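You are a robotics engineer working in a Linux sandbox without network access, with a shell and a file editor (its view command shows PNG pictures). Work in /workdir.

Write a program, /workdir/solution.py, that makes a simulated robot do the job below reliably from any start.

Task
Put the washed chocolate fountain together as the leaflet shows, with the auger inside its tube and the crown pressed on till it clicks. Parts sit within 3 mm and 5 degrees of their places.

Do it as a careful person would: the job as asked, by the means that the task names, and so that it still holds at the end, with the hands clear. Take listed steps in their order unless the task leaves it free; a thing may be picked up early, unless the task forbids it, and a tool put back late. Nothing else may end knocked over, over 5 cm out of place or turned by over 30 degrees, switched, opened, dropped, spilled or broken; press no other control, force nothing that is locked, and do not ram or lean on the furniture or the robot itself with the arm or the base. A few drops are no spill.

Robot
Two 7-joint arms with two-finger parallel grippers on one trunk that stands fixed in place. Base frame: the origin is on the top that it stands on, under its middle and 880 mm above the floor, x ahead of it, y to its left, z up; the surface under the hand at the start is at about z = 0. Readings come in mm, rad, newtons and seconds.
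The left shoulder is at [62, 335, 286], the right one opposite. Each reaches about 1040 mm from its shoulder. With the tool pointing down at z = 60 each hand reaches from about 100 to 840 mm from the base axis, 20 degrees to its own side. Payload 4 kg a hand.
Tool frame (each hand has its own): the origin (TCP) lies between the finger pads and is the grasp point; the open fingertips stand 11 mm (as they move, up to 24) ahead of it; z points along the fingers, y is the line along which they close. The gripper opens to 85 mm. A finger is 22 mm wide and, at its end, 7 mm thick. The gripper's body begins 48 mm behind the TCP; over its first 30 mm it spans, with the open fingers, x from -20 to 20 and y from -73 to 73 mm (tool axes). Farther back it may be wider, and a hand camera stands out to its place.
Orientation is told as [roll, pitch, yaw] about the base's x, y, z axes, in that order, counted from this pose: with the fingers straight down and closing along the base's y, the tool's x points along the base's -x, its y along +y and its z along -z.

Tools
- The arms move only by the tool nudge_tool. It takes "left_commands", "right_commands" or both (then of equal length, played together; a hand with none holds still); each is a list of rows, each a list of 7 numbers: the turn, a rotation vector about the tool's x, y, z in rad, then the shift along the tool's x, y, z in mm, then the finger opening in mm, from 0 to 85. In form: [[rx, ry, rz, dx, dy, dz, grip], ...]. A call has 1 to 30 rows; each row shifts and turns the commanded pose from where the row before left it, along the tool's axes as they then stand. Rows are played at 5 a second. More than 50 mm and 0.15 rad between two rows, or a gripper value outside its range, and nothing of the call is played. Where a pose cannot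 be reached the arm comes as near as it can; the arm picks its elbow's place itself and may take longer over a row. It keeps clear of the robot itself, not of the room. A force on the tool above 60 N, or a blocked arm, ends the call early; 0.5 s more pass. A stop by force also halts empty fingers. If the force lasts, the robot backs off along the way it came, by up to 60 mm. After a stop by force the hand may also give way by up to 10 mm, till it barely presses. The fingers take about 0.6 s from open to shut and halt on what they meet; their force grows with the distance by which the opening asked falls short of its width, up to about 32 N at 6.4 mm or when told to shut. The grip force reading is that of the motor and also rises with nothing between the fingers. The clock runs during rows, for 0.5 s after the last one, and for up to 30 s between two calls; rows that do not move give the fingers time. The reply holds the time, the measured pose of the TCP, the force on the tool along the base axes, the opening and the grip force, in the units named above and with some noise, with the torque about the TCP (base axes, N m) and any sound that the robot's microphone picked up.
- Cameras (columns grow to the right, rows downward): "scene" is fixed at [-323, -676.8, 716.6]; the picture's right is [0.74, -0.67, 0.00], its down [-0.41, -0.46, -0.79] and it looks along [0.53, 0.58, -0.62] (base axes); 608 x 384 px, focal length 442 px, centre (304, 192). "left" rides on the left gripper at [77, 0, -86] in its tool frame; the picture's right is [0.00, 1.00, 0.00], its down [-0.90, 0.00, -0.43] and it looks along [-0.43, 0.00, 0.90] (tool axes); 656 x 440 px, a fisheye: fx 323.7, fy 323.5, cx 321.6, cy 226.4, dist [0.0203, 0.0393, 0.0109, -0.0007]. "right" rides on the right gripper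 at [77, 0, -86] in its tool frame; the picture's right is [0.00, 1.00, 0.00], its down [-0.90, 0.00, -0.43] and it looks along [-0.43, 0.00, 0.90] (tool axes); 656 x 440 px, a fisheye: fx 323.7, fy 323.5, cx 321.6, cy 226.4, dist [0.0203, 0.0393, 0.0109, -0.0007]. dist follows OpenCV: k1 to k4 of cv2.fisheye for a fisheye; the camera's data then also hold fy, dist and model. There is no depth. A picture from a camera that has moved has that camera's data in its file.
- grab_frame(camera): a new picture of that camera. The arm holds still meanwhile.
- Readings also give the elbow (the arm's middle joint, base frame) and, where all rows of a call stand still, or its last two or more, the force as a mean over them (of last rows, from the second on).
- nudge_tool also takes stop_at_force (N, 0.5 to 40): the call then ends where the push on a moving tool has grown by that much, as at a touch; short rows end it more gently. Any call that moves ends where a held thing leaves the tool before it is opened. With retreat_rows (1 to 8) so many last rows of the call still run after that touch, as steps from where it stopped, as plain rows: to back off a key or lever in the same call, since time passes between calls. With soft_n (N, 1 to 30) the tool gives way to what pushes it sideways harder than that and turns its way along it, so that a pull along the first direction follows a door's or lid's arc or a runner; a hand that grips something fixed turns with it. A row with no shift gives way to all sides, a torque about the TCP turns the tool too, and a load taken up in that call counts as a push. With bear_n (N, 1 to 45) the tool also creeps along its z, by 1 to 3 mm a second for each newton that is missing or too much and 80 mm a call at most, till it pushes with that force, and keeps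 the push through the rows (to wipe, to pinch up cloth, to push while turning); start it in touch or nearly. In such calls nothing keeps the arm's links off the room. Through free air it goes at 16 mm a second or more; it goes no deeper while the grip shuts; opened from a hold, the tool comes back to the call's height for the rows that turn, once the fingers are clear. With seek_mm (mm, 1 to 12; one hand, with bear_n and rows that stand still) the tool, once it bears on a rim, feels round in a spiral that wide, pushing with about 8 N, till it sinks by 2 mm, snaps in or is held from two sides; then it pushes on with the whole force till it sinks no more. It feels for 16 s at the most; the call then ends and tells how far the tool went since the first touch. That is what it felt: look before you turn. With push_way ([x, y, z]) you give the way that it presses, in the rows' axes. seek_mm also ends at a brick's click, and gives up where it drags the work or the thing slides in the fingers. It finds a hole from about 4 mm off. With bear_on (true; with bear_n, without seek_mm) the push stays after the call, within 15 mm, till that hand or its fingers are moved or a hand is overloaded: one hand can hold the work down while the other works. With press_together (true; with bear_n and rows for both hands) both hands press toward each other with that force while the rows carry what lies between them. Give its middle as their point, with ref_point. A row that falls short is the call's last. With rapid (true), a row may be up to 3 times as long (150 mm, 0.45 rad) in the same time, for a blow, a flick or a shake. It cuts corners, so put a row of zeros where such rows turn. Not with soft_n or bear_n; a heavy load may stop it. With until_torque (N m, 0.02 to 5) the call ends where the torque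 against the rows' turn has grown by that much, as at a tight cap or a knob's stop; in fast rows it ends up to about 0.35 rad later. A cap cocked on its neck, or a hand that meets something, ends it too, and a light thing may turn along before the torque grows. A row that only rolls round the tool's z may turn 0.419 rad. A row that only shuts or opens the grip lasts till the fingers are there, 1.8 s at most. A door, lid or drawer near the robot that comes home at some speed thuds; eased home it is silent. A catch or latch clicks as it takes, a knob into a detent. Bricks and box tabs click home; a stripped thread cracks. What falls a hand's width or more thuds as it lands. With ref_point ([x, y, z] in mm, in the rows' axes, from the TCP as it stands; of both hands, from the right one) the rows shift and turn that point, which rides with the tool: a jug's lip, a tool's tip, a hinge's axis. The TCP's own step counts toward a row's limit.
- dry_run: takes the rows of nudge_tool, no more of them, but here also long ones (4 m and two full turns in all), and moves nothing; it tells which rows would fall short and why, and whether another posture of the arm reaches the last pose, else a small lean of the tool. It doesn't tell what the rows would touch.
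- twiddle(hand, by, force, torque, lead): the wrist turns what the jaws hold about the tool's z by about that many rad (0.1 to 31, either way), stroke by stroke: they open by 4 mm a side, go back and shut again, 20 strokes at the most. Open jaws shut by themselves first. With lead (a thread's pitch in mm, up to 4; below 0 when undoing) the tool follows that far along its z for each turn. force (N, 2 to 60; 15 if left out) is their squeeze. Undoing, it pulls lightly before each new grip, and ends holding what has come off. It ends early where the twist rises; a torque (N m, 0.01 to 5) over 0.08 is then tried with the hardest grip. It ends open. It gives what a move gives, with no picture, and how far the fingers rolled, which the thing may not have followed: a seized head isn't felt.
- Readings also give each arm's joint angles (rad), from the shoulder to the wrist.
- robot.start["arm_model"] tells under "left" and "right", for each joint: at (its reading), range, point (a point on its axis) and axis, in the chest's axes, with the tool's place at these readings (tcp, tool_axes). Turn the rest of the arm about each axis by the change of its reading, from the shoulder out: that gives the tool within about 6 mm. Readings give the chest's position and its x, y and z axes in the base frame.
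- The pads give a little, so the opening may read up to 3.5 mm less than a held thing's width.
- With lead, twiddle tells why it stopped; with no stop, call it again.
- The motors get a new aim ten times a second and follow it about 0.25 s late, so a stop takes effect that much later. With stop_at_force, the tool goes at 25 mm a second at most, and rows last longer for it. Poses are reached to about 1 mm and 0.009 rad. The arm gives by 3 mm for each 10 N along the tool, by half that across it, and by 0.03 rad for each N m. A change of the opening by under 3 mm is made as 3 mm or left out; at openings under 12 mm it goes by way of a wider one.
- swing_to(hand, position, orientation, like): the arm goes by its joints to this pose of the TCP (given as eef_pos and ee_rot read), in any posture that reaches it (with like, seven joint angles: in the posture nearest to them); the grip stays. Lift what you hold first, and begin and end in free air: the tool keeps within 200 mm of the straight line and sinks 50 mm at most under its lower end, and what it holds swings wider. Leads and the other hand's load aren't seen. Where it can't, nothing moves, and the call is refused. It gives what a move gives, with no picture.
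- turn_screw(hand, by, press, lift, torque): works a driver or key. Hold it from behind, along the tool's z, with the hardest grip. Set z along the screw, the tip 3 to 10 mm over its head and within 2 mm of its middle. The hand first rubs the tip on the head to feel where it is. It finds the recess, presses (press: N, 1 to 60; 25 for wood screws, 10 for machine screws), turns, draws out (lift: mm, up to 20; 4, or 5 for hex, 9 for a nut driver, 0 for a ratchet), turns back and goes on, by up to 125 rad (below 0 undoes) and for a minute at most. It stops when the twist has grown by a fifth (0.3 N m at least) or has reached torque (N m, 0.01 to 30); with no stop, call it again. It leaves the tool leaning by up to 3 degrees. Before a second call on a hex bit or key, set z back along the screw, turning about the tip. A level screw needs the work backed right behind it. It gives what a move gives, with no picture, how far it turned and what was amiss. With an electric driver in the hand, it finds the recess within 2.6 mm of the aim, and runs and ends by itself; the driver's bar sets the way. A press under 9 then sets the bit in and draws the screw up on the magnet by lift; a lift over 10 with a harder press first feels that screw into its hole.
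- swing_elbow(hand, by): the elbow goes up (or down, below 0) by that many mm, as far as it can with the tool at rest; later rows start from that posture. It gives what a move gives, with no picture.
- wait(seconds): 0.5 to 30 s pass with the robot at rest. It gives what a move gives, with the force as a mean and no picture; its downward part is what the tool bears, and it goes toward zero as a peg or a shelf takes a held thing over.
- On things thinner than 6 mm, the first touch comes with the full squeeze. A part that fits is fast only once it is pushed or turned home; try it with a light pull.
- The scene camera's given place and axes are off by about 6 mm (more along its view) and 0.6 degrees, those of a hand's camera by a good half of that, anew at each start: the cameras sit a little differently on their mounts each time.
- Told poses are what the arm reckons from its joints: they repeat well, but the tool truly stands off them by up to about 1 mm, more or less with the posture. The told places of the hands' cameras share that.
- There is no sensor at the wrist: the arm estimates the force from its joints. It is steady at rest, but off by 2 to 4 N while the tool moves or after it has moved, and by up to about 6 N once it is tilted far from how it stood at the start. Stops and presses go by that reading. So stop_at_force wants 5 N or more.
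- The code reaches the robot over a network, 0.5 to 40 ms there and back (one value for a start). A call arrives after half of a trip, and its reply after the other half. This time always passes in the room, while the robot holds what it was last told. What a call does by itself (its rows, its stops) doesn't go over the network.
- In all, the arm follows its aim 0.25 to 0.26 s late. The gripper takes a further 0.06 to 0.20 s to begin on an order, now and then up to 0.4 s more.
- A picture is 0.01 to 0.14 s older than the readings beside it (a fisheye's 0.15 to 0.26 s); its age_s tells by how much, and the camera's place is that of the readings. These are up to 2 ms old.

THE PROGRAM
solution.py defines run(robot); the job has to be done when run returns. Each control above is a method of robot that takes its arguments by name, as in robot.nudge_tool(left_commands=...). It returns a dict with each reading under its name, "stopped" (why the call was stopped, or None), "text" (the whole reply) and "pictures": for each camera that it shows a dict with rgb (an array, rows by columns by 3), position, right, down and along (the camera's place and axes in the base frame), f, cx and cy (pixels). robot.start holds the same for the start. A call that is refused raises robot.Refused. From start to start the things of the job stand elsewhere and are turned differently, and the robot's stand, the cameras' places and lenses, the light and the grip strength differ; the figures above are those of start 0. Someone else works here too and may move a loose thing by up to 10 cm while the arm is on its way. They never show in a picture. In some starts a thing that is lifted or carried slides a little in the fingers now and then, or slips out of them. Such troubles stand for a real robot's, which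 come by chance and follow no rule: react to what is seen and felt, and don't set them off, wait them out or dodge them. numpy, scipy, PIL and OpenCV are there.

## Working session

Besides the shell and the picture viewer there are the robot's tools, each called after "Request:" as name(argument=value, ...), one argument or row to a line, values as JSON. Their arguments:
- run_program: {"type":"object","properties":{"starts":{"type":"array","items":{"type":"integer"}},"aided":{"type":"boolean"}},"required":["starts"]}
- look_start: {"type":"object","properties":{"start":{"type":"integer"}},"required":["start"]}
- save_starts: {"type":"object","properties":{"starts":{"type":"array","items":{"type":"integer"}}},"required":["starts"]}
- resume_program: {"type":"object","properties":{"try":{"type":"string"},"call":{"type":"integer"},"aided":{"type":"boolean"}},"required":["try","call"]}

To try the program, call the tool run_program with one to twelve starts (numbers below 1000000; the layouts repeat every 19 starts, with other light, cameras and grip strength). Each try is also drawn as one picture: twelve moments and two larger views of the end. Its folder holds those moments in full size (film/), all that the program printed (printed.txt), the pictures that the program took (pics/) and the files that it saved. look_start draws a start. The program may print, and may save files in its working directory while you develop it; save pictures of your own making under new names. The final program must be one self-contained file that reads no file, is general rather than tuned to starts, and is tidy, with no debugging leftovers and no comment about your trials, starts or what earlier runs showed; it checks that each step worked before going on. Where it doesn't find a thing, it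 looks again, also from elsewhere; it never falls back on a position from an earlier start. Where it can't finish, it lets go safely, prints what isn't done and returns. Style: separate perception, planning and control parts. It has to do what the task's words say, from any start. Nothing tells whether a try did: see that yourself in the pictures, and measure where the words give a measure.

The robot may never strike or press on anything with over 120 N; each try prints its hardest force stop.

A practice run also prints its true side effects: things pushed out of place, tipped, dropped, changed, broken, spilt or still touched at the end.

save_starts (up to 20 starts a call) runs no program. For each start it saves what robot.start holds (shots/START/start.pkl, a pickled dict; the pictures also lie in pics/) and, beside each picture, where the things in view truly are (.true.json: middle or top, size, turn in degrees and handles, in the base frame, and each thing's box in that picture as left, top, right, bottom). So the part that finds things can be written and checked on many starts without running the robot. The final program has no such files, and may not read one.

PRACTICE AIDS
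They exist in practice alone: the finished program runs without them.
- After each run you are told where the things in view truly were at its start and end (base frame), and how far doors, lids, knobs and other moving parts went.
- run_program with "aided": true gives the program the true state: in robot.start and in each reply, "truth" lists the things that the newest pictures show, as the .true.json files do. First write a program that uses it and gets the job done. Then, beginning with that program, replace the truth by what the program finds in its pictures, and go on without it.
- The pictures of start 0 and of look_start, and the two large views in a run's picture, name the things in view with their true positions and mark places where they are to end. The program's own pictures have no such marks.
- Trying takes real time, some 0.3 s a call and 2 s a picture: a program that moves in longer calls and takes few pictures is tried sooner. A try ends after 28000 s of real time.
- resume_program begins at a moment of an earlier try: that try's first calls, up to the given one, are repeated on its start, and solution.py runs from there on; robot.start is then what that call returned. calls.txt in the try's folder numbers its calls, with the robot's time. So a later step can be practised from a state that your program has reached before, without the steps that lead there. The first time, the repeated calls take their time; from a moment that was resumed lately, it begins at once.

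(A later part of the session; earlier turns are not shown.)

```bash
cd /workdir && cat src/20_camera.py
```

```text
# ======================================================================================
# Perception: pictures and the fitting of outlines
# ======================================================================================

class Mount:
    """How a hand's camera truly sits, against its told place: shift and turn in its own axes."""

    SPREAD = np.array([3.0, 3.0, 6.0, 0.006, 0.006, 0.006])

    def __init__(self):
        self.error = np.zeros(6)


class Shot:
    """One picture of a hand's camera, with the pose and opening of that hand."""

    def __init__(self, picture, mount, tcp, axes, opening):
        self.picture, self.mount, self.tcp, self.axes = picture, mount, tcp, axes
        self.told_axes = np.column_stack([picture[k] for k in ("right", "down", "along")])
        self.told_eye = np.asarray(picture["position"], float)
        self.rgb = cv2.GaussianBlur(np.asarray(picture["rgb"], np.float32), (0, 0), 0.7)
        self.grad_u = cv2.Scharr(self.rgb, -1, 1, 0, scale=1 / 32)
        self.grad_v = cv2.Scharr(self.rgb, -1, 0, 1, scale=1 / 32)
        grain = np.percentile(np.sqrt(np.mean(self.grad_u ** 2 + self.grad_v ** 2, axis=2)), 30)
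        self.faint = 1.1 * grain + 0.012 * cv2.GaussianBlur(self.rgb.mean(axis=2), (0, 0), 2.0)
        self.free = self._free_of_fingers(opening)
        self.carried = []                            # what the hand held, and so hid
        self.brightness = np.median(self.rgb.mean(axis=2)[self.free])

    @property
    def frame(self):
        return self.told_axes @ cv2.Rodrigues(self.mount.error[3:])[0]

    @property
    def eye(self):
        return self.told_eye + self.told_axes @ self.mount.error[:3]

    def project(self, points):
        """Pixels of points in the base frame, through the fisheye lens."""
        p = (points - self.eye.astype(points.dtype)) @ self.frame.astype(points.dtype)
        r = np.maximum(np.hypot(p[..., 0], p[..., 1]), 1e-6)
        theta = np.arctan2(r, p[..., 2])
        square = np.minimum(theta * theta, 2.5)
        k1, k2, k3, k4 = map(float, self.picture["dist"])
        scale = theta * (1 + square * (k1 + square * (k2 + square * (k3 + square * k4)))) / r
        return np.stack([self.picture["cx"] + self.picture["f"] * p[..., 0] * scale,
                         self.picture["cy"] + self.picture["fy"] * p[..., 1] * scale], axis=-1)

    def _free_of_fingers(self, opening):
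        free = np.zeros(self.rgb.shape[:2], np.uint8)
        free[3:-3, 3:-3] = 1
        half, tip = opening / 2, fingertip(opening)
        blocks = [((-12, 12), (half - 1, half + 9), (tip - 40, tip + 1)),
                  ((-11, 11), (half, half + 15), (tip - 40, tip - 12)),
                  ((-19, 19), (half - 3, half + 30), (tip - 62, tip - 38)),
                  ((-19, 19), (half + 10, half / 2 + 56), (-70, tip - 52)),
                  ((-20, 20), (0, 73), (-75, -51))]
        for (xs, ys, zs), sign in itertools.product(blocks, (1, -1)):
            corners = np.array(list(itertools.product(xs, np.linspace(*ys, 4) * sign, zs)), float)
            pixels = self.project(self.tcp + corners @ self.axes.T)
            cv2.fillConvexPoly(free, cv2.convexHull(np.round(pixels).astype(np.int32)), 0)
        return cv2.erode(free, np.ones((5, 5), np.uint8)).astype(bool)

    def index(self, pixels):
        rows, columns = self.free.shape
        return (np.clip(pixels[..., 1] + 0.5, 0, rows - 1).astype(np.int32),
                np.clip(pixels[..., 0] + 0.5, 0, columns - 1).astype(np.int32))

    def shows(self, points):
        return self.free[self.index(self.project(points))]

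    def edges_across(self, pixels, normals, reach):
        """Offsets along each normal, and the strength (0 to 1) of the edge that peaks at each."""
        steps = np.arange(-reach - 0.5, reach + 0.6, 0.5)
        where = (pixels[:, None] + steps[:, None] * normals[:, None]).astype(np.float32)
        g_u, g_v, faint = (cv2.remap(image, where, None, cv2.INTER_CUBIC)
                           for image in (self.grad_u, self.grad_v, self.faint))
        n_u, n_v = normals[:, 0, None, None], normals[:, 1, None, None]
        across = np.sqrt(np.mean((g_u * n_u + g_v * n_v) ** 2, axis=2))
        along = np.sqrt(np.mean((g_v * n_u - g_u * n_v) ** 2, axis=2))
        left, mid, right = across[:, :-2], across[:, 1:-1], across[:, 2:]
        peak = (mid >= left) & (mid > right)
        offset = steps[1:-1] + 0.25 * (right - left) / np.maximum(2 * mid - left - right, 1e-6) * peak
        contrast = (mid / np.maximum(faint[:, 1:-1], 0.1)) ** 2
        aligned = 1 / (1 + (along[:, 1:-1] / (0.4 * mid + 1e-6)) ** 4)
        return offset, peak * aligned * contrast / (contrast + 3.0)


class Sighting:
    """The edge points of one body that one picture should show."""

    def __init__(self, body, shot, others=()):
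        self.shot = shot
        range_ = norm(body.middle - shot.eye)
        self.points, self.tangents, self.labels = body.shape.edges(body.local(shot.eye), range_ / 110)
        world = body.foot + self.points @ basis(body.axis).T
        seen = shot.shows(world)
        for other in [*others, *shot.carried]:
            if seen.any() and norm(np.cross(other.middle - shot.eye, unit(body.middle - shot.eye))) < 190:
                seen &= ~other.shape.hides(other.local(world), other.local(shot.eye))
        self.points, self.tangents, self.labels = self.points[seen], self.tangents[seen], self.labels[seen]
        self.share = float(seen.mean()) if len(seen) else 0.0

    def match(self, body, shift, blur):
        """For each point: its place, how its pixel crosses the edge as it moves, miss, weight."""
        frame = basis(body.axis)
        world = body.foot + self.points @ frame.T - shift
        pixels = self.shot.project(world)
        slope = np.stack([self.shot.project(world + 0.1 * e) - pixels for e in np.eye(3)], axis=-1) / 0.1
        along = unit(apply(slope, self.tangents @ frame.T))
        normals = along[:, ::-1] * [1, -1]
        offset, strength = self.shot.edges_across(pixels, normals, np.ceil(2.5 * blur))
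        pull = strength * np.exp(-0.5 * (offset / blur) ** 2)
        total = pull.sum(axis=1)
        miss = (pull * offset).sum(axis=1) / np.maximum(total, 1e-6)
        return world, apply(transposed(slope), normals), miss, pull.max(axis=1)


def near(body, sideways, upward, tilt):
    """A prior that holds a body near its present pose, with these standard deviations."""
    spread = np.array([sideways, sideways, upward])
    return lambda b: np.r_[(b.middle - body.middle) / spread, (b.axis - body.axis) / tilt]


def nudged(body, step):
    """The body shifted by step[:3] and turned about its middle by step[3:]."""
    axis = unit(body.axis + basis(body.axis)[:, :2] @ step[3:5])
    return replace(body, foot=body.middle + step[:3] - axis * body.shape.height / 2, axis=axis)


FINE = (1.6, 1.3, 1.0, 1.0, 0.8, 0.8)
COARSE = (4.0, 3.5, 3.0, 2.5, 2.0) + FINE


def fit(bodies, priors, shots, blurs=COARSE, others=(), calibrate=False):
    """Fit the bodies' outlines to the edges in the shots; with calibrate, the cameras' mounts too.

    Each shot but the last may stand off its told place a little, as the arm's readings do.
    Returns the bodies, each with the share of its edges that were found as its score.
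    """
    bodies = list(bodies)
    mounts = list({id(s.mount): s.mount for s in shots}.values()) if calibrate else []
    first_shot = 5 * len(bodies)
    first_mount = first_shot + 3 * len(shots)
    size = first_mount + 6 * len(mounts)
    shifts = np.zeros((len(shots), 3))
    play = np.repeat([0.5] * (len(shots) - 1) + [0.5 if calibrate else 0.01], 3)
    for round_, blur in enumerate(blurs):
        if round_ % 4 == 0:
            sightings = [(i, j, Sighting(body, shot, [*others, *bodies[:i], *bodies[i + 1:]]))
                         for i, body in enumerate(bodies) for j, shot in enumerate(shots)
                         if angle_between(unit(body.middle - shot.eye), shot.frame[:, 2]) < 1.2]
            sightings = [entry for entry in sightings if len(entry[2].points) >= 8]
        normal, gradient = np.zeros((size, size)), np.zeros(size)
        found, expected = np.zeros(len(bodies)), np.zeros(len(bodies))

        def add(columns, jacobian, miss, weight):
            weighted = jacobian.T * weight
            normal[np.ix_(columns, columns)] += weighted @ jacobian
            gradient[columns] += weighted @ miss

        for i, j, sighting in sightings:
            body, shot = bodies[i], shots[j]
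            world, slope, miss, weight = sighting.match(body, shifts[j], blur)
            lever = np.cross(world - body.middle, slope)
            blocks = [slope, lever @ np.cross(body.axis, basis(body.axis)[:, :2].T).T, -slope]
            columns = [*range(5 * i, 5 * i + 5), *range(first_shot + 3 * j, first_shot + 3 * j + 3)]
            if calibrate:
                blocks += [-slope @ shot.frame, -np.cross(world - shot.eye, slope) @ shot.frame]
                k = first_mount + 6 * mounts.index(shot.mount)
                columns += range(k, k + 6)
            add(columns, np.hstack(blocks), miss, weight * min(1, 40 / len(weight)) / (1.0 + blur ** 2))
            found[i] += weight.sum()
            expected[i] += len(weight)
        for i, (body, prior) in enumerate(zip(bodies, priors)):
            value = prior(body)
            jacobian = np.column_stack([prior(nudged(body, 1e-4 * e)) - value for e in np.eye(5)]) / 1e-4
            add(list(range(5 * i, 5 * i + 5)), jacobian, -value, 1.0)
        add(list(range(first_shot, first_mount)), np.eye(len(play)), -shifts.ravel(), play ** -2)
        for k, mount in enumerate(mounts):
            add(list(range(first_mount + 6 * k, first_mount + 6 * k + 6)), np.eye(6), -mount.error,
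                Mount.SPREAD ** -2)
        step = np.linalg.solve(normal + 1e-6 * np.eye(size), gradient)
        bodies = [replace(nudged(body, step[5 * i:5 * i + 5]), score=found[i] / (expected[i] + 12))
                  for i, body in enumerate(bodies)]
        shifts += step[first_shot:first_mount].reshape(-1, 3)
        for k, mount in enumerate(mounts):
            mount.error = mount.error + step[first_mount + 6 * k:first_mount + 6 * k + 6]
    return bodies
```

```bash
cd /workdir && cat src/30_find.py
```

```text
# ======================================================================================
# Perception: finding the parts
# ======================================================================================

SUPPORTS = (0.0, 8.0)                            # the counter, and a board on it
COUNTER = np.array([[100.0, -675.0], [505.0, 675.0]])
SURE, LIKELY = 0.5, 0.33                         # shares of a part's edges that have to be found


class Overhead:
    """A shot redrawn as if its camera looked straight down, with its edges sorted by direction."""

    SCALE, DIRECTIONS = 0.62, 8                  # pixels to a mm on the counter

    def __init__(self, shot):
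        self.eye = shot.eye
        self.half = int(1.35 * self.eye[2] * self.SCALE)
        span = np.arange(-self.half, self.half + 1) / self.SCALE
        x, y = np.meshgrid(self.eye[0] + span, self.eye[1] + span, indexing="ij")
        pixels = shot.project(np.stack([x, y, np.zeros_like(x)], axis=-1).astype(np.float32))
        smooth = cv2.GaussianBlur(shot.rgb, (0, 0), 0.3 * shot.picture["f"] / (self.eye[2] * self.SCALE))
        rgb, faint = (cv2.remap(image, pixels, None, cv2.INTER_LINEAR) for image in (smooth, shot.faint))
        self.free = shot.free[shot.index(pixels)]
        g_x, g_y = (cv2.Scharr(rgb, -1, *order, scale=1 / 32) for order in ((0, 1), (1, 0)))
        xx, xy, yy = ((a * b).mean(axis=2) for a, b in ((g_x, g_x), (g_x, g_y), (g_y, g_y)))
        layers = []
        for c, s, _ in heading(np.arange(self.DIRECTIONS) * np.pi / self.DIRECTIONS).tolist():
            across = c * c * xx + 2 * c * s * xy + s * s * yy
            step = np.rint([c, s]).astype(int)
            ridge = (across >= np.roll(across, step, (0, 1))) & (across >= np.roll(across, -step, (0, 1)))
            aligned = 1 / (1 + ((xx + yy - across) / (0.16 * across + 1e-6)) ** 2)
            strength = ridge * self.free * aligned * across / (across + 3 * faint ** 2 + 0.03)
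            wide = cv2.GaussianBlur(cv2.dilate(strength, np.ones((3, 3))), (0, 0), 0.8)
            layers.append((wide - cv2.blur(wide, (21, 21))) * self.free)
        self.edges = np.pad(np.array(layers, np.float32), ((0, 0), (1, 1), (1, 1)))

    def pixels(self, points):
        return (points[..., :2] - self.eye[:2]) * self.SCALE * self.eye[2] / (self.eye[2] - points[..., 2:])

    def shows(self, point):
        pixel = self.pixels(point)
        return bool(np.abs(pixel).max() < self.half and self.free[tuple((pixel + self.half).astype(int))])

    def evidence(self, body, offsets):
        """How well the outline lies on edges, on all four sides, shifted by each pair of the offsets."""
        points, tangents = body.shape.sketch(body.local(self.eye))
        frame = basis(body.axis)
        points = body.foot + points @ frame.T
        pixels, (foot, top) = self.pixels(points), self.pixels(np.array([body.foot, body.top]))
        normals = (self.pixels(points + 0.1 * tangents @ frame.T) - pixels)[:, ::-1] * [1, -1]
        normals[np.sum(normals * (pixels - (foot + top) / 2), axis=1) < 0] *= -1
        angles = np.arctan2(normals[:, 1], normals[:, 0])
        sides = np.rint((angles - np.arctan2(*(top - foot)[::-1])) * 2 / np.pi) % 4 == np.arange(4)[:, None]
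        layers = np.rint(angles / np.pi * self.DIRECTIONS).astype(np.int32) % self.DIRECTIONS
        zoom = self.SCALE * self.eye[2] / np.maximum(self.eye[2] - points[:, 2], 30)
        size = self.edges.shape[1]
        x, y = (np.clip(pixels[:, k, None] + zoom[:, None] * offsets + self.half + 1.5, 0, size - 1)
                .astype(np.int32) for k in (0, 1))
        met = self.edges.take(((layers[:, None] * size + x) * size)[:, :, None] + y[:, None, :])
        by_side = (sides / (sides.sum(axis=1, keepdims=True) + 1)).astype(np.float32) @ met.reshape(len(x), -1)
        return np.sqrt(np.maximum(by_side, 0)).mean(axis=0).reshape(met.shape[1:]) ** 2


def rested(shape, tilt, azimuth, support):
    """The shape with this tilt, its middle over the origin and its lowest point on the support."""
    axis = heading(azimuth) * np.sin(tilt) + UP * np.cos(tilt)
    lowest = np.min(shape.corners[:, 1] * np.cos(tilt) - shape.corners[:, 0] * np.sin(tilt))
    return Body(shape, (support - lowest) * UP - axis * [1, 1, 0] * shape.height / 2, axis)


def attitudes(shape, odd):
    """The ways in which a part may rest: upright, or else tipped over an edge or lying."""
    if not odd:
        return [rested(shape, 0.0, 0.0, support) for support in SUPPORTS]
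    if shape.height > 2 * shape.radius:
        tilts, count = ((np.pi / 2, 0.0), (1.3, 4.0)), 64
    else:
        tilts, count = ((0.16, 0.0), (0.33, 0.0)), 8
    return [rested(shape, tilt, azimuth, support) for tilt, support in tilts
            for azimuth in np.arange(count) * 2 * np.pi / count
            if not (shape.ends_alike and tilt == np.pi / 2 and azimuth >= np.pi)]


def guesses(poses, overheads, area, count):
    """Where in the area bodies in these attitudes match the pictures best."""
    cell, step = 81.0, 2.25
    offsets = np.arange(-cell / 2, cell / 2, step)
    found = []
    for x, y in itertools.product(*(np.arange(low + cell / 2, high + cell / 2, cell) for low, high in area.T)):
        corners = np.array([x, y, 20.0]) + heading(np.arange(4) * np.pi / 2 + np.pi / 4) * cell / 2
        views = [view for view in overheads if any(map(view.shows, corners))]
        if not views:
            continue
        bodies = [pose.shifted([x, y, 0]) for pose in poses]
        scores = np.array([sum(view.evidence(body, offsets) for view in views) for body in bodies])
        best = scores.max(axis=0) / (len(views) + 1)
        for i, j in np.argwhere(best == cv2.dilate(best, np.ones((11, 11)))):
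            body = bodies[scores[:, i, j].argmax()]
            found.append(replace(body, foot=body.foot + [offsets[i], offsets[j], 0], score=best[i, j]))
    chosen = []
    for body in sorted(found, key=lambda b: -b.score):
        if len(chosen) < count and all(norm(body.middle - other.middle) > 15 for other in chosen):
            chosen.append(body)
    return chosen


def levelled(body):
    """The body set exactly upright or flat on a support if it nearly is so; else None."""
    for tilt, support in itertools.product((0.0, np.pi / 2), SUPPORTS):
        pose = rested(body.shape, tilt, np.arctan2(body.axis[1], body.axis[0]), support)
        if abs(body.tilt - tilt) < 0.09 and abs(body.middle[2] - pose.middle[2]) <= 4:
            return pose.shifted(body.middle * [1, 1, 0])
    return None


def resting_prior(body):
    """A prior for a body that rests flat: free to shift and turn on its support, and no more."""
    if body.tilt < 0.01:
        return near(body, 10, 0.3, 0.003)
    return near(body, 10, 0.3, np.array([0.2, 0.2, 0.003]))


def refine(body, shots, others=(), blurs=COARSE):
    """The pose of a loose part that the shots show, from a pose near it."""
    free, = fit([body], [near(body, 10, 4, 0.15)], shots, blurs, others)
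    options = [replace(free, score=free.score - 0.04)]
    for level in filter(None, (levelled(body), levelled(free))):
        options += fit([level], [resting_prior(level)], shots, blurs, others)
    return max(options, key=lambda b: b.score)


def clashes(body, other):
    """Whether two loose parts could not both be where they seem to be."""
    if max(body.tilt, other.tilt) < 0.7:
        return norm((body.middle - other.middle)[:2]) < max(body.shape.radius, other.shape.radius)
    return other.distance(body.at(np.linspace(0, body.shape.height, 12)[:, None])).min() < 4


def find(shape, shots, overheads, others, area=COUNTER):
    """Poses of a loose part that the shots speak for, best first."""
    found = []
    for odd in (False, True):
        if any(body.score > SURE for body in found):
            break
        rough = [body for body in guesses(attitudes(shape, odd), overheads, area, 12)
                 if not any(clashes(body, other) for other in others)]
        found += [refine(body, shots, others) for body in rough[:3]]
    return sorted((b for b in found if not any(clashes(b, other) for other in others)), key=lambda b: -b.score)


def around(point, reach):
    return np.array([point[:2] - reach, point[:2] + reach])


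def find_beaker(shots, overheads, others):
    """The beaker, if it stands at the back of the counter, as a list of obstacles."""
    rough = guesses(attitudes(BEAKER, False)[:1], overheads, COUNTER + [[250, 0], [0, 0]], 4)
    found = [fit([body], [resting_prior(body)], shots)[0] for body in rough
             if not any(clashes(body, other) for other in others)]
    return [body for body in sorted(found, key=lambda b: -b.score)[:1] if body.score > 0.19]


def held_prior(body, tcp, tool):
    """A prior for a part between the pads: they centre and square it, but it may slide and swing."""
    grip = (tcp + 15 * tool[:, 2] - body.foot) @ body.axis

    def prior(b):
        shift, swing = (b.at(grip) - body.at(grip)) @ tool, (b.axis - body.axis) @ tool
        return np.r_[shift / [1.5, 1.0, 1.5], swing / [0.04, 0.01, 0.04]]
    return prior


def find_held(body, shot):
    """The pose of a part in the hand that took the shot: as it was, or slid down in the fingers."""
    starts = [body.shifted(-slide * UP) for slide in body.shape.slides]
    found = [fit([start], [held_prior(start, shot.tcp, shot.axes)], [shot])[0] for start in starts]
    return max(found, key=lambda b: b.score + 0.045 * (b is found[0]))


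def find_on_site(shape, site, shots):
    """The pose of a part on the fountain's axis: on its seat, or caught somewhere above it."""
    starts = [Body(shape, site.at(height)) for height in np.arange(site.foot[2], site.entry + 3, 6)]
    found = []
    for start in starts:
        found += fit([start], [near(start, 2, 2.5, 0.04)], shots, COARSE, site.stack)
        if found[0].score > SURE - 0.05 and site.holds(found[0]):
            break
    return max(found, key=lambda b: b.score + 0.08 * (b is found[0]))


def still_there(body, shot, others):
    """Whether this shot alone shows the body at its pose."""
    seen, = fit([body], [near(body, 1, 1, 0.02)], [shot], FINE, others)
    note('still', seen.score, 'of', body.score)  #dbg
    return seen.score > max(0.2, 0.55 * body.score)


def right_way_up(body, before):
    """A fallen tube looks alike from both ends, but its top points away from where it stood.

    `before` is the tube as it was last known, or something that marks that place.
    """
    away = before.axis if before.tilt > 1 else body.middle - before.foot
    wrong = body.shape is TUBE and body.tilt > 1 and body.axis[:2] @ away[:2] < 0
    return body.flipped() if wrong else body
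```

```bash
cd /workdir && cat src/40_kin.py src/45_plan.py
```

```text
# ======================================================================================
# Planning: arms, clearances and ways
# ======================================================================================

class Chain:
    """The kinematics of one arm, for batches of postures."""

    def __init__(self, model, chest, chest_axes):
        self.at = np.array(model["at"])
        self.limits = np.array(model["range"])
        self.points = chest + np.array(model["point"]) @ chest_axes
        self.axes = unit(np.array(model["axis"]) @ chest_axes)
        self.tcp = chest + np.array(model["tcp"]) @ chest_axes
        self.tool = Rotation.from_matrix((np.array(model["tool_axes"]) @ chest_axes).T).as_matrix()
        self.cross = transposed(np.cross(self.axes[:, None], np.eye(3)))
        tcp, self.upright_tool, points, axes = self.forward(np.zeros(7))
        self.signs = np.sign(axes[:, 1] + axes[:, 2])
        self.shoulder = points[1]
        self.upper, self.fore, self.hand = np.diff([*points[[1, 3, 5], 2], tcp[2]])

    def forward(self, q):
        """TCP, tool axes, and a point and the axis of each joint."""
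        rotation = np.broadcast_to(np.eye(3), q.shape[:-1] + (3, 3))
        shift = np.zeros(q.shape[:-1] + (3,))
        points, axes = [], []
        for i in range(7):
            points.append(rotation @ self.points[i] + shift)
            axes.append(rotation @ self.axes[i])
            a, k = (q[..., i] - self.at[i])[..., None, None], self.cross[i]
            rotation = rotation @ (np.eye(3) + np.sin(a) * k + (1 - np.cos(a)) * (k @ k))
            shift = points[-1] - rotation @ self.points[i]
        return rotation @ self.tcp + shift, rotation @ self.tool, np.stack(points, -2), np.stack(axes, -2)

    def follow(self, q, tcp, tool, rounds=2):
        """Go toward a pose by least joint motion, as the arm does.  Gives the posture and the miss."""
        for _ in range(rounds):
            now, now_tool, points, axes = self.forward(q)
            twist = np.cross(transposed(now_tool), transposed(tool)).sum(axis=-2) / 2
            miss = np.concatenate([(tcp - now) / 1000, twist], axis=-1)
            columns = np.concatenate([np.cross(axes, now[..., None, :] - points) / 1000, axes], axis=-1)
            pull = np.linalg.solve(transposed(columns) @ columns + 2e-5 * np.eye(6), miss[..., None])
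            q = q + np.clip((columns @ pull)[..., 0], -0.4, 0.4)
        return q, 1000 * norm(miss[..., :3]) + 300 * norm(miss[..., 3:])

    def postures(self, tcp, tool):
        """Postures for each pose, over elbow swivels and both wrist bends: (pose index, q)."""
        grid = np.array(list(itertools.product(range(len(tcp)), np.radians([0, -22, 22, -45, 45]), (1, -1))))
        index, swivel, bend = grid[:, 0].astype(int), grid[:, 1:2], grid[:, 2]
        reach = tcp[index] - self.hand * tool[index, :, 2] - self.shoulder
        length = norm(reach)[:, None]
        usable = (length[:, 0] > 245) & (length[:, 0] < self.upper + self.fore - 15)
        index, swivel, bend, reach, length = (a[usable] for a in (index, swivel, bend, reach, length))
        if not len(index):
            return index, np.zeros((0, 7))
        way = reach / length
        across = unit(np.cross(UP, way))
        along = (self.upper ** 2 - self.fore ** 2 + length ** 2) / (2 * length)
        out = np.cross(way, across) * np.cos(swivel) + across * np.sin(swivel)
        upper = unit(way * along + out * np.sqrt(self.upper ** 2 - along ** 2))
        fore = unit(reach - self.upper * upper)
        hinge = unit(np.cross(upper, fore))
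        upper_frame, fore_frame = (np.stack([np.cross(hinge, z), hinge, z], axis=-1) for z in (upper, fore))
        ahead, behind = (self._zyz(upper_frame, np.full(len(index), s)) for s in (1, -1))
        wound = [np.abs(a[:, [0, 2]]).max(axis=1, keepdims=True) for a in (ahead, behind)]
        wrist = self._zyz(transposed(fore_frame) @ tool[index] @ self.upright_tool.T, bend)
        q = np.column_stack([np.where(wound[0] <= wound[1], ahead, behind), angle_between(upper, fore), wrist])
        q, miss = self.follow(q * self.signs, tcp[index], tool[index], 4)
        good = (miss < 1) & (self.strain(q) < np.inf)
        return index[good], q[good]

    @staticmethod
    def _zyz(m, sign):
        return np.column_stack([np.arctan2(sign * m[:, 1, 2], sign * m[:, 0, 2]),
                                sign * np.arccos(np.clip(m[:, 2, 2], -1, 1)),
                                np.arctan2(sign * m[:, 2, 1], -sign * m[:, 2, 0])])

    def strain(self, q):
        """How awkward a posture is: near a joint's end or a straight wrist.  Infinite if too near."""
        room = np.minimum(q - self.limits[:, 0], self.limits[:, 1] - q)
        room = room - [0.35, 0.3, 0.35, 0.04, 0.35, 0.15, 0.35]
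        cost = np.sum(np.maximum(1 - room / [0.6, 0.4, 0.6, 0.2, 0.6, 0.3, 0.6], 0) ** 2, axis=-1)
        cost = cost + 1.5 * np.maximum(1 - np.abs(q[..., 5]) / 0.5, 0) ** 2
        return np.where((room > 0).all(axis=-1), cost, np.inf)


FINGERS = 12


def hand_balls(opening):
    """Balls (x, y, z, radius) in the tool frame that cover a hand, its FINGERS first."""
    half, tip = opening / 2, float(fingertip(opening))
    pads = [(x, half + 4, tip - back, 4.5) for x in (-6.5, 6.5) for back in (4.5, 14)]
    links = [(0, half + 9, tip - 30, 11), (0, half + 14, tip - 50, 16), (0, half / 2 + 36, -58, 16),
             (0, 14, -70, 22), (12, 8, -57, 9), (48, 24, -168, 28)]
    middle = [(0, 0, -108, 42), (80, 0, -94, 20), (52, 0, -112, 14), (0, 0, -155, 46), (0, 0, -205, 46),
              (0, 0, -255, 46)]
    paired = [(x, s * y, z, r) for x, y, z, r in pads + links for s in (1, -1)]
    return np.array(paired + middle)


def load_balls(body):
    """Balls that cover a body, in the frame that its pose is given in."""
    radius, height = body.shape.radius, body.shape.height
    if height > 2 * radius:
        centres = [body.at(h) for h in np.linspace(radius, height - radius, 7)]
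        return np.column_stack([centres, np.full(7, radius)])
    ring = heading(np.arange(12) * np.pi / 6) * (radius - height / 2) @ basis(body.axis).T + body.middle
    return np.column_stack([np.vstack([ring, body.middle]), np.full(13, height / 2)])


def placed_balls(balls, tcp, tool):
    centres = tcp[..., None, :] + balls[:, :3] @ transposed(tool)
    return np.concatenate([centres, np.broadcast_to(balls[:, 3:], centres.shape[:-1] + (1,))], axis=-1)


def arm_balls(points):
    """Balls that cover an arm from its wrist to its shoulder, for its joints' points."""
    shoulder, elbow, wrist = (points[..., i, None, :] for i in (1, 3, 5))
    centres = np.concatenate([wrist + (elbow - wrist) * np.linspace(0, 1, 5)[:, None],
                              elbow + (shoulder - elbow) * np.linspace(0.2, 0.8, 4)[:, None]], axis=-2)
    radii = np.array([52, 46, 46, 50, 62, 55, 55, 55, 55.0])[:, None]
    return np.concatenate([centres, np.broadcast_to(radii, centres.shape[:-1] + (1,))], axis=-1)


def rod_distance(points, a, b):
    a, way = np.asarray(a, float), np.asarray(b, float) - a
    share = np.clip(np.sum((points - a) * way, axis=-1) / np.sum(way * way, axis=-1), 0, 1)
    return norm(points - a - share[..., None] * way)


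@dataclass
class Room:
    """What one arm has to keep clear of: furniture, the robot itself and the parts."""

    SHELF_FRONT, SHELF_UNDERSIDE = 345.0, 510.0      # the wall shelf, at the nearest it may be
    LEAFLET_FOOT, LEAFLET_SLOPE = 470.0, 0.73
    CROWDED_FROM = 340.0                             # crockery may stand on the counter behind this
    ABOVE_FLAT, ABOVE_LOW, ABOVE_ALL = 32.0, 90.0, 155.0    # over boards; low parts; anything loose

    chain: Chain
    bodies: list
    other_arm: np.ndarray                            # balls that cover it
    floor: float                                     # how high the hand keeps on its ways

    @property
    def travel_height(self):
        return self.floor + 18

    def lift_height(self, point):
        """How high a hand at this point has to rise before it may travel."""
        below = [body for body in self.bodies if norm((body.middle - point)[:2]) < 75]
        return max([self.floor, *(body.top[2] for body in below)]) + 18

    def without(self, *shapes):
        return replace(self, bodies=[body for body in self.bodies if body.shape not in shapes])

    def gap(self, q, balls, floor=None):
        """The least clearance of the arm and of these balls on its tool."""
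        tcp, tool, points, _ = self.chain.forward(q)
        on_tool = placed_balls(balls, tcp, tool)
        every = np.concatenate([on_tool, arm_balls(points)], axis=-2)
        centres, (x, _, z, radii) = every[..., :3], np.moveaxis(every, -1, 0)
        fixed = [z - (self.floor if floor is None else floor),
                 np.hypot(np.maximum(self.SHELF_FRONT - x, 0), np.maximum(self.SHELF_UNDERSIDE - z, 0)),
                 (self.LEAFLET_FOOT + self.LEAFLET_SLOPE * z - x) / np.hypot(1, self.LEAFLET_SLOPE),
                 rod_distance(centres, (0, 0, 0), (0, 0, 100)) - 85,
                 rod_distance(centres, (0, 0, 100), (-200, 0, 1000)) - 40,
                 *(body.distance(centres) for body in self.bodies)]
        gaps = [(np.minimum.reduce(fixed) - radii).min(axis=-1)]
        shoulder = self.chain.shoulder
        for a, b in ((shoulder * [1, 1, 0], shoulder), (shoulder * [1, -1, 0], shoulder * [1, -1, 1]),
                     (shoulder, points[..., 3, None, :])):
            gaps.append((rod_distance(on_tool[..., :3], a, b) - 55 - on_tool[..., 3]).min(axis=-1))
        big = every[..., np.r_[balls[:, 3] > 15, np.ones(9, bool)], :]
        for *centre, radius in self.other_arm:
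            gaps.append((norm(big[..., :3] - centre) - big[..., 3]).min(axis=-1) - radius - 15)
        return np.minimum.reduce(gaps)

    def crowding(self, q, balls):
        """How far the hand reaches, low down, into the crowded back of the counter."""
        x, _, z, radii = np.moveaxis(placed_balls(balls, *self.chain.forward(q)[:2]), -1, 0)
        return np.maximum(np.minimum(x + radii - self.CROWDED_FROM, self.ABOVE_ALL + radii - z), 0).max(axis=-1)

    def passable(self, start, goal, balls):
        """A test for the postures on a way: well clear of all, or as clear as the way's ends are."""
        ends = np.array([start, goal])
        least, most = min(15.0, *(self.gap(ends, balls) - 3)), self.crowding(ends, balls).max() + 8
        return lambda q: (self.gap(q, balls) > least) & (self.crowding(q, balls) < most)

    def waypoints(self, start, goal, balls):
        """Free postures that a way from start to goal might lead through."""
        random = np.random.default_rng(0)
        places = random.uniform([140, -620, self.floor + 40], [330, 620, 400], (120, 3))
        tools = tool_axes(heading(random.uniform(0, 2 * np.pi, 120)), UP, random.uniform(0, 0.9, 120))
        between = start + (goal - start) * np.clip(random.uniform(-0.2, 1.2, (900, 1)), 0, 1)
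        between += random.normal(0, 1, (900, 7)) * random.choice([0.12, 0.3, 0.55], (900, 1))
        q = np.vstack([self.chain.postures(places, tools)[1], between[self.chain.strain(between) < np.inf]])
        q = q[(self.gap(q, balls) > 24) & (self.crowding(q, balls) < 1) & (self.chain.forward(q)[1][:, 2, 2] < -0.1)]
        return q[np.argsort((norm(q - start) + norm(q - goal)) * random.uniform(1, 1.5, len(q)))[:350]]

    def route(self, start, goal, balls):
        """Postures that lead by straight joint moves from start to goal, or None."""
        passable = self.passable(start, goal, balls)

        def clear(a, b):
            shares = np.linspace(0, 1, 3 + int(np.abs(b - a).sum(axis=-1).max() / 0.2))[1:-1, None, None]
            return passable(a + (b - a) * shares).all(axis=0)

        if clear(start[None], goal[None])[0]:
            return [goal]
        nodes = np.vstack([start, goal, self.waypoints(start, goal, balls)])
        lengths = norm(nodes[:, None] - nodes)
        costs = 0.3 + lengths + 0.6 * lengths ** 2
        for _ in range(120):
            following = dijkstra(costs, indices=1, return_predecessors=True)[1]
            if following[0] < 0:
                break
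            path = [0]
            while path[-1] != 1:
                path.append(following[path[-1]])
            path = np.array(path)
            blocked = np.flatnonzero(~clear(nodes[path[:-1]], nodes[path[1:]]))
            if not len(blocked):
                way = [0]
                while way[-1] < len(path) - 1:
                    ahead = clear(nodes[path[way[-1:]]], nodes[path[way[-1] + 1:]])
                    way.append(way[-1] + 1 + max(np.flatnonzero(ahead), default=0))
                return list(nodes[path[way[1:]]])
            for a, b in zip(path[blocked], path[blocked + 1]):
                alike = np.outer(lengths[a] < 0.3 * lengths[a, b], lengths[b] < 0.3 * lengths[a, b])
                costs += 2.0 * (alike | alike.T)
                costs[a, b] = costs[b, a] = np.inf
        return None

    def glide(self, start, goal, balls):
        """The tool poses of a joint move, if the arm can follow them safely by itself; else None."""
        count = 1 + int(max(norm(goal - start), np.abs(goal - start).sum() / 2) / 0.11)
        poses = list(zip(*self.chain.forward(np.linspace(start, goal, count + 1)[1:])[:2]))
        path = [start]
        for pose in poses:
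            path.append(self.chain.follow(path[-1], *pose, rounds=3)[0])
        path = np.array(path)
        steady = np.abs(path[-1] - goal).max() < 0.45 and np.abs(np.diff(path, axis=0)).max() < 0.2
        safe = (self.chain.strain(path[1:]) < 2.5).all() and self.passable(start, goal, balls)(path).all()
        return poses if steady and safe else None


def steps_between(a, b, length=25.0, angle=0.13):
    """Poses from a to b (each a batch of TCPs and tool axes), straight and evenly turning."""
    twist = turn_vector(transposed(a[1]) @ b[1])
    count = max(1, int(np.ceil(max(norm(b[0] - a[0]).max() / length, norm(twist).max() / angle))))
    return [(a[0] + (b[0] - a[0]) * k / count, a[1] @ turn(twist * k / count)) for k in range(1, count + 1)]


def rehearse(chain, q, poses):
    """Play straight moves through the poses from postures q.  Gives each leg's postures, and a cost."""
    now, legs, worst, travel = chain.forward(q)[:2], [], np.zeros(len(q)), np.zeros(len(q))
    for pose in poses:
        leg = []
        for step in steps_between(now, pose, 30.0, 0.2):
            before = q
            q, miss = chain.follow(q, *step)
            travel += norm(q - before)
            lost = (miss > 12) | (np.abs(q - before).max(axis=1) > 0.55)
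            worst = np.where(lost, np.inf, np.maximum(worst, chain.strain(q)))
            leg.append(q)
        legs.append(np.array(leg))
        now = pose
    return legs, worst + 0.15 * travel



CAMERA_PLACE = np.array([77.0, 0.0, -86.0])      # in the tool frame
CAMERA_PITCH = 0.444                             # the camera looks this far toward the fingers


def plan_view(room, start, balls, target, distance, azimuth=None, slant=0.1):
    """Postures, best first, whose camera sees the target from this distance.

    The line of sight is about `slant` off the vertical; `azimuth` is where the camera's side of
    the hand should point.
    """
    grid = np.array(list(itertools.product(np.radians(np.arange(-180, 180, 15)), np.radians([0, 20, 40, 60]),
                                           (-0.25, -0.05, 0.15))))
    toward, lean, in_picture = grid.T
    tool = tool_axes(heading(toward), UP, lean)
    sight = CAMERA_PITCH + in_picture
    ray = np.column_stack([-np.sin(sight), np.zeros(len(grid)), np.cos(sight)])
    tcp = target - apply(tool, CAMERA_PLACE + distance * ray)
    cost = 3 * np.abs(np.abs(lean - sight) - slant) + np.abs(in_picture + 0.1)
    if azimuth is not None:
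        cost += 2 * angle_between(heading(toward), heading(azimuth))
    index, q = room.chain.postures(tcp, tool)
    q = q[np.argsort(cost[index] + room.chain.strain(q) + 0.4 * norm(q - start))][:400]
    return q[(room.gap(q, balls) > 15) & (room.crowding(q, balls) < 1)]


def plan_parking(room, start, balls):
    """Postures, best first, at the arm's own end of the counter, out of the other arm's way."""
    side = np.sign(room.chain.shoulder[1])
    toward = np.radians(np.arange(-180, 180, 30))
    tcp = np.tile([215.0, 610.0 * side, 290.0], (len(toward), 1))
    _, q = room.chain.postures(tcp, tool_axes(heading(toward), UP, np.zeros(len(toward))))
    q = q[np.argsort(2 * room.chain.strain(q) + 0.4 * norm(q - start))]
    return q[room.gap(q, balls) > 15]
```

```bash
cd /workdir && cat src/46_transfer.py src/50_scene.py
```

```text
LEANS = (0.0, 0.2, 0.4, 0.6, 0.85, 1.05, 1.3, 1.55)
AZIMUTHS = np.radians(np.arange(0, 360, 15))
SPARE_OPENING = 15.0                             # the open fingers stand this much wider than a part


def raised(tcp, tool, balls, height):
    """The pose lifted, if need be, till all these balls are above the height."""
    z, radii = np.moveaxis(placed_balls(balls, tcp, tool)[..., 2:], -1, 0)
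    return tcp + UP * np.maximum(height - (z - radii).min(axis=-1), 0)[..., None], tool


def clearance(bodies, balls):
    """The least distance of these placed balls from the bodies."""
    gaps = [(body.distance(balls[..., :3]) - balls[..., 3]).min(axis=-1) for body in bodies]
    return np.minimum.reduce([np.full(balls.shape[:-2], np.inf), *gaps])


@dataclass
class Grasp:
    """A way to take a part: the camera's side, the hand's lean, how far down the pads reach."""
    body: Body
    toward: np.ndarray
    lean: float
    depth: float
    lying: bool                                      # whether the part lies now, or is to be laid down

    def pose(self, back=0.0):
        """The tool's pose at the grip, or drawn back from it along the fingers."""
        axis = self.body.axis
        toward = unit(self.toward - axis * (self.toward @ axis)[..., None])
        tool = tool_axes(toward, axis, np.full(toward.shape[:-1], self.lean))
        c, s = np.cos(self.lean), max(np.sin(self.lean), 1e-6)
        rise = 0.35 * self.depth
        inside = (min(22 * c, rise * c / s) - min(30 * s, rise * s / c)) / 2
        if self.lying:
            inside = max(inside, 22 * c - 8)         # the pads end 8 mm under a lying part's axis
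        lowest_corner = self.body.top - self.depth * axis - inside * toward
        return lowest_corner - tool @ [-11.0, 0.0, fingertip(self.body.shape.width) + back], tool

    @property
    def stand_offs(self):
        """How far back the hand takes its first and its last look at the part."""
        last = 22 + min(self.depth / np.cos(self.lean), 38)
        return last + 75, last


@dataclass
class Site:
    """Where a part's foot is to be, the height where it first meets something, and what it goes on."""
    foot: np.ndarray
    entry: float
    stack: list
    lying: bool = False

    def standing(self, held):
        """What is to stand upright here: a held part, or a flat thing that covers it as it lies."""
        if not self.lying:
            return held
        up = unit(held.axis * held.axis[2] - UP)
        return Body(LYING, held.middle - held.shape.radius * up, up)

    def at(self, height):
        return self.foot + UP * (np.asarray(height, float)[..., None] - self.foot[2])

    def above(self, room):
        return self.at(max(self.entry + 18, room.travel_height))

    def holds(self, body):
        """Whether a part at this pose is home."""
        offset = body.foot - self.foot
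        return body.tilt < 0.08 and norm(offset[:2]) < 5 and abs(offset[2]) < body.shape.slack + 0.3


def carrying_pose(held, foot, like):
    """The pose, near the axes `like`, that stands a held part upright with its foot here."""
    tool = shortest_turn(like @ held.axis, UP) @ like
    return foot - tool @ held.foot, tool


def lowest_reach(held, site):
    """How low a held part's foot can go before the hand itself would meet the stack."""
    heights = np.linspace(site.entry, site.foot[2], 60)
    balls = placed_balls(hand_balls(held.shape.width)[FINGERS:], *carrying_pose(held, site.at(heights), TOOL_DOWN))
    return heights[max(np.cumprod(clearance(site.stack, balls) > 6).sum() - 1, 0)]


def path_cost(room, legs, balls):
    """What it costs to take a hand low along these postures: infinite if it could meet something."""
    q = np.concatenate(legs)
    gap = room.gap(q, balls[FINGERS:], Room.ABOVE_FLAT).min(axis=0)
    fingers = placed_balls(balls[:FINGERS], *room.chain.forward(q)[:2])
    gap = np.minimum(gap, clearance(room.bodies, fingers).min(axis=0))
    on_counter = (fingers[..., 2] - fingers[..., 3]).min(axis=(0, 2)) < 3
    cost = 0.004 * np.maximum(28 - gap, 0) ** 2 + 0.015 * room.crowding(q, balls).max(axis=0)
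    return np.where((gap < 3) | on_counter, np.inf, cost)


def plan_placing(room, start, held, site, aside=np.zeros(3)):
    """Postures, best first, from which a held part can be put on the site; and their costs.

    They stand off from over the site by `aside`, in the tool's axes.
    """
    held = site.standing(held)
    empty = hand_balls(held.shape.width + SPARE_OPENING)
    tcp, tool = carrying_pose(held, site.above(room), turn(UP * AZIMUTHS[:, None]) @ TOOL_DOWN)
    index, q = room.chain.postures(tcp + tool @ aside, tool)
    laden = np.vstack([hand_balls(held.shape.width), load_balls(held)])
    usable = room.gap(q, laden) > 10
    index, q = index[usable], q[usable]
    if not len(q):
        return q, np.zeros(0)
    tcp, tool = tcp[index], tool[index]
    drop = lowest_reach(held, site) - site.foot[2]
    down = tcp - site.above(room) + site.foot + drop * UP, tool
    clear = max(site.above(room)[2], site.foot[2] + held.shape.height + 25)
    legs, cost = rehearse(room.chain, q, [(tcp, tool), down, raised(*down, empty, clear)])
    cost += path_cost(room.without(*(body.shape for body in site.stack)), legs, empty)
    cost += 0.03 * drop + (0 if start is None else 0.25 * norm(q - start))
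    order = np.argsort(cost)[:np.isfinite(cost).sum()]
    return q[order], cost[order]


def plan_pick(room, start, body, site):
    """Ways to take a loose part so that it can be put on the site: (cost, posture, grasp), best first."""
    shape, ways = body.shape, []
    room, empty = room.without(shape), hand_balls(shape.width + SPARE_OPENING)
    best_lean = 1.3 if site.lying else shape.lean
    ends = [body, body.flipped()] if body.tilt > 1 and (shape is COLLAR or site.lying) else [body]
    for lean, depth, end in itertools.product(sorted(LEANS, key=lambda a: abs(a - best_lean)), shape.depths, ends):
        dislike = 2.5 * abs(lean - best_lean) + 0.3 * shape.depths.index(depth)
        if lean in shape.blind_leans or ways and dislike + 1 > min(way[0] for way in ways):
            continue
        downhill = unit(np.cross(end.axis, np.cross(end.axis, UP + [1e-3, 0, 0])))
        grasp = Grasp(end, turn(end.axis * AZIMUTHS[:, None]) @ downhill, lean, depth, body.tilt > 1 or site.lying)
        tcp, tool = grasp.pose()
        first_look = grasp.pose(grasp.stand_offs[0])
        index, q = room.chain.postures(*raised(*first_look, empty, room.travel_height))
        usable = (tool[index, 2, 2] < -0.42) & (room.gap(q, empty) > 10)
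        usable &= clearance([end], placed_balls(empty, tcp, tool))[index] > 0.5
        index, q = index[usable], q[usable]
        if not len(q):
            continue
        held = end.in_tool(tcp[0], tool[0])
        grip = tcp[index], tool[index]
        lifted = raised(*grip, load_balls(held), room.lift_height(body.middle))
        legs, cost = rehearse(room.chain, q, [(first_look[0][index], grip[1]), grip, lifted])
        cost += path_cost(room, legs, empty) + 0.15 * norm(q - start) + dislike
        if not np.isfinite(cost).any():
            continue
        placings, placing_costs = plan_placing(room, None, held, site)
        if len(placings):
            cost += (placing_costs + 0.3 * norm(placings - legs[-1][-1][:, None])).min(axis=1)
            ways += [(cost[i], q[i], replace(grasp, toward=grasp.toward[index[i]]))
                     for i in np.flatnonzero(np.isfinite(cost))]
    return sorted(ways, key=lambda way: way[0])


def side_steps(shot, held, above, guide):
    """Steps aside from over the site, in the tool's axes, best first, to see the guide past a load."""
    tcp, tool = carrying_pose(held, above, TOOL_DOWN)
    steps = np.vstack([np.zeros(3), *(r * heading(AZIMUTHS[::2]) for r in (50, 70, 95, 130, 180, 240))])
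    rim = guide.top + heading(AZIMUTHS) * (guide.shape.radius + 7)
    points = ((rim - steps[:, None] - tcp) @ tool).reshape(-1, 3)
    eye = (shot.eye - shot.tcp) @ shot.axes
    seen = shot.shows(shot.tcp + points @ shot.axes.T) & ~held.shape.hides(held.local(points), held.local(eye))
    worth = seen.reshape(len(steps), -1).mean(axis=1) - 0.0015 * norm(steps)
    return steps[np.argsort(-worth)] @ tool


def free_spots(shot, bodies, radius, near_to):
    """Bare places on the counter that this shot shows, where a part could be stood; best first."""
    spots = np.array([(x, y, 0.0) for x in range(170, 341, 15) for y in range(-480, 481, 15)])
    patch = np.vstack([r * heading(AZIMUTHS) for r in np.linspace(4, radius + 13, 8)])
    where = shot.index(shot.project(spots[:, None] + patch))
    grey = cv2.GaussianBlur(shot.rgb.mean(axis=2), (0, 0), 1.2)[where] / shot.brightness
    unevenness = np.ptp(grey, axis=1) / grey.mean(axis=1)
    room = np.minimum.reduce([body.distance(spots + z * UP) for body in bodies for z in (10, 80)])
    bare = shot.free[where].all(axis=1) & (np.abs(np.log(grey.mean(axis=1))) < 0.5)
    bare &= (unevenness < 0.3 + 0.003 * radius) & (room > radius + 30)
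    cost = 8 * unevenness - 0.02 * np.minimum(room, radius + 95)
    cost += 0.003 * norm(spots - near_to) + 0.01 * np.abs(spots[:, 0] - 290)
    chosen = []
    for spot in spots[bare][np.argsort(cost[bare])]:
        if all(norm(spot - other) > 50 for other in chosen):
            chosen.append(spot)
    return chosen


class Scene:
    """What is known of the counter: the fountain so far, the loose parts and what else stands near."""

    def __init__(self):
        self.stack, self.loose, self.crockery, self.snags = [], {}, [], []
        self.mislaid = dict.fromkeys(ORDER)          # parts to look for, each as last seen, or None

    @property
    def bodies(self):
        return [*self.stack, *self.loose.values(), *self.crockery, *self.snags]

    @property
    def unfitted(self):
        return [shape for shape in ORDER if not self.in_stack(shape)]

    def others(self, shape):
        return [body for body in self.bodies if body.shape is not shape]

    def in_stack(self, shape):
        return next((body for body in self.stack if body.shape is shape), None)

    def mislay(self, shape, last_seen=None):
        self.mislaid[shape] = self.loose.pop(shape, last_seen)

    def lay(self, body):
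        """Note where a loose part is."""
        before = self.mislaid.pop(body.shape, None) or self.loose.get(body.shape)
        self.loose[body.shape] = right_way_up(body, before) if before else body

    def seat(self, shape):
        """Note that a part is home in the fountain."""
        self.mislaid.pop(shape, None)
        self.stack.append(Body(shape, self.site(shape).foot))

    def floor(self, but=None):
        """How high the hands keep on their ways: over all that is loose, wherever it may be put."""
        tall = any(shape in self.unfitted and shape is not but for shape in (AUGER, TUBE))
        return Room.ABOVE_ALL if tall else Room.ABOVE_LOW

    def site(self, shape):
        """The place of a part in the fountain."""
        middle = self.in_stack(shape.guide).top
        return Site(np.array([middle[0], middle[1], shape.seat]), shape.entry, list(self.stack))

    def loose_on_fountain(self):
        return next((body for body in self.loose.values() if norm((body.middle - self.stack[0].foot)[:2]) < 30), None)

    def fallen_on(self, shape):
        """The loose parts that lie against this one, or it itself if it lies."""
        body = self.loose.get(shape)
        return body and [other.shape for other in self.loose.values() if other.tilt > 1 and
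                body.distance(other.at(np.linspace(0, other.shape.height, 20)[:, None])).min() < other.shape.radius + 4]
```

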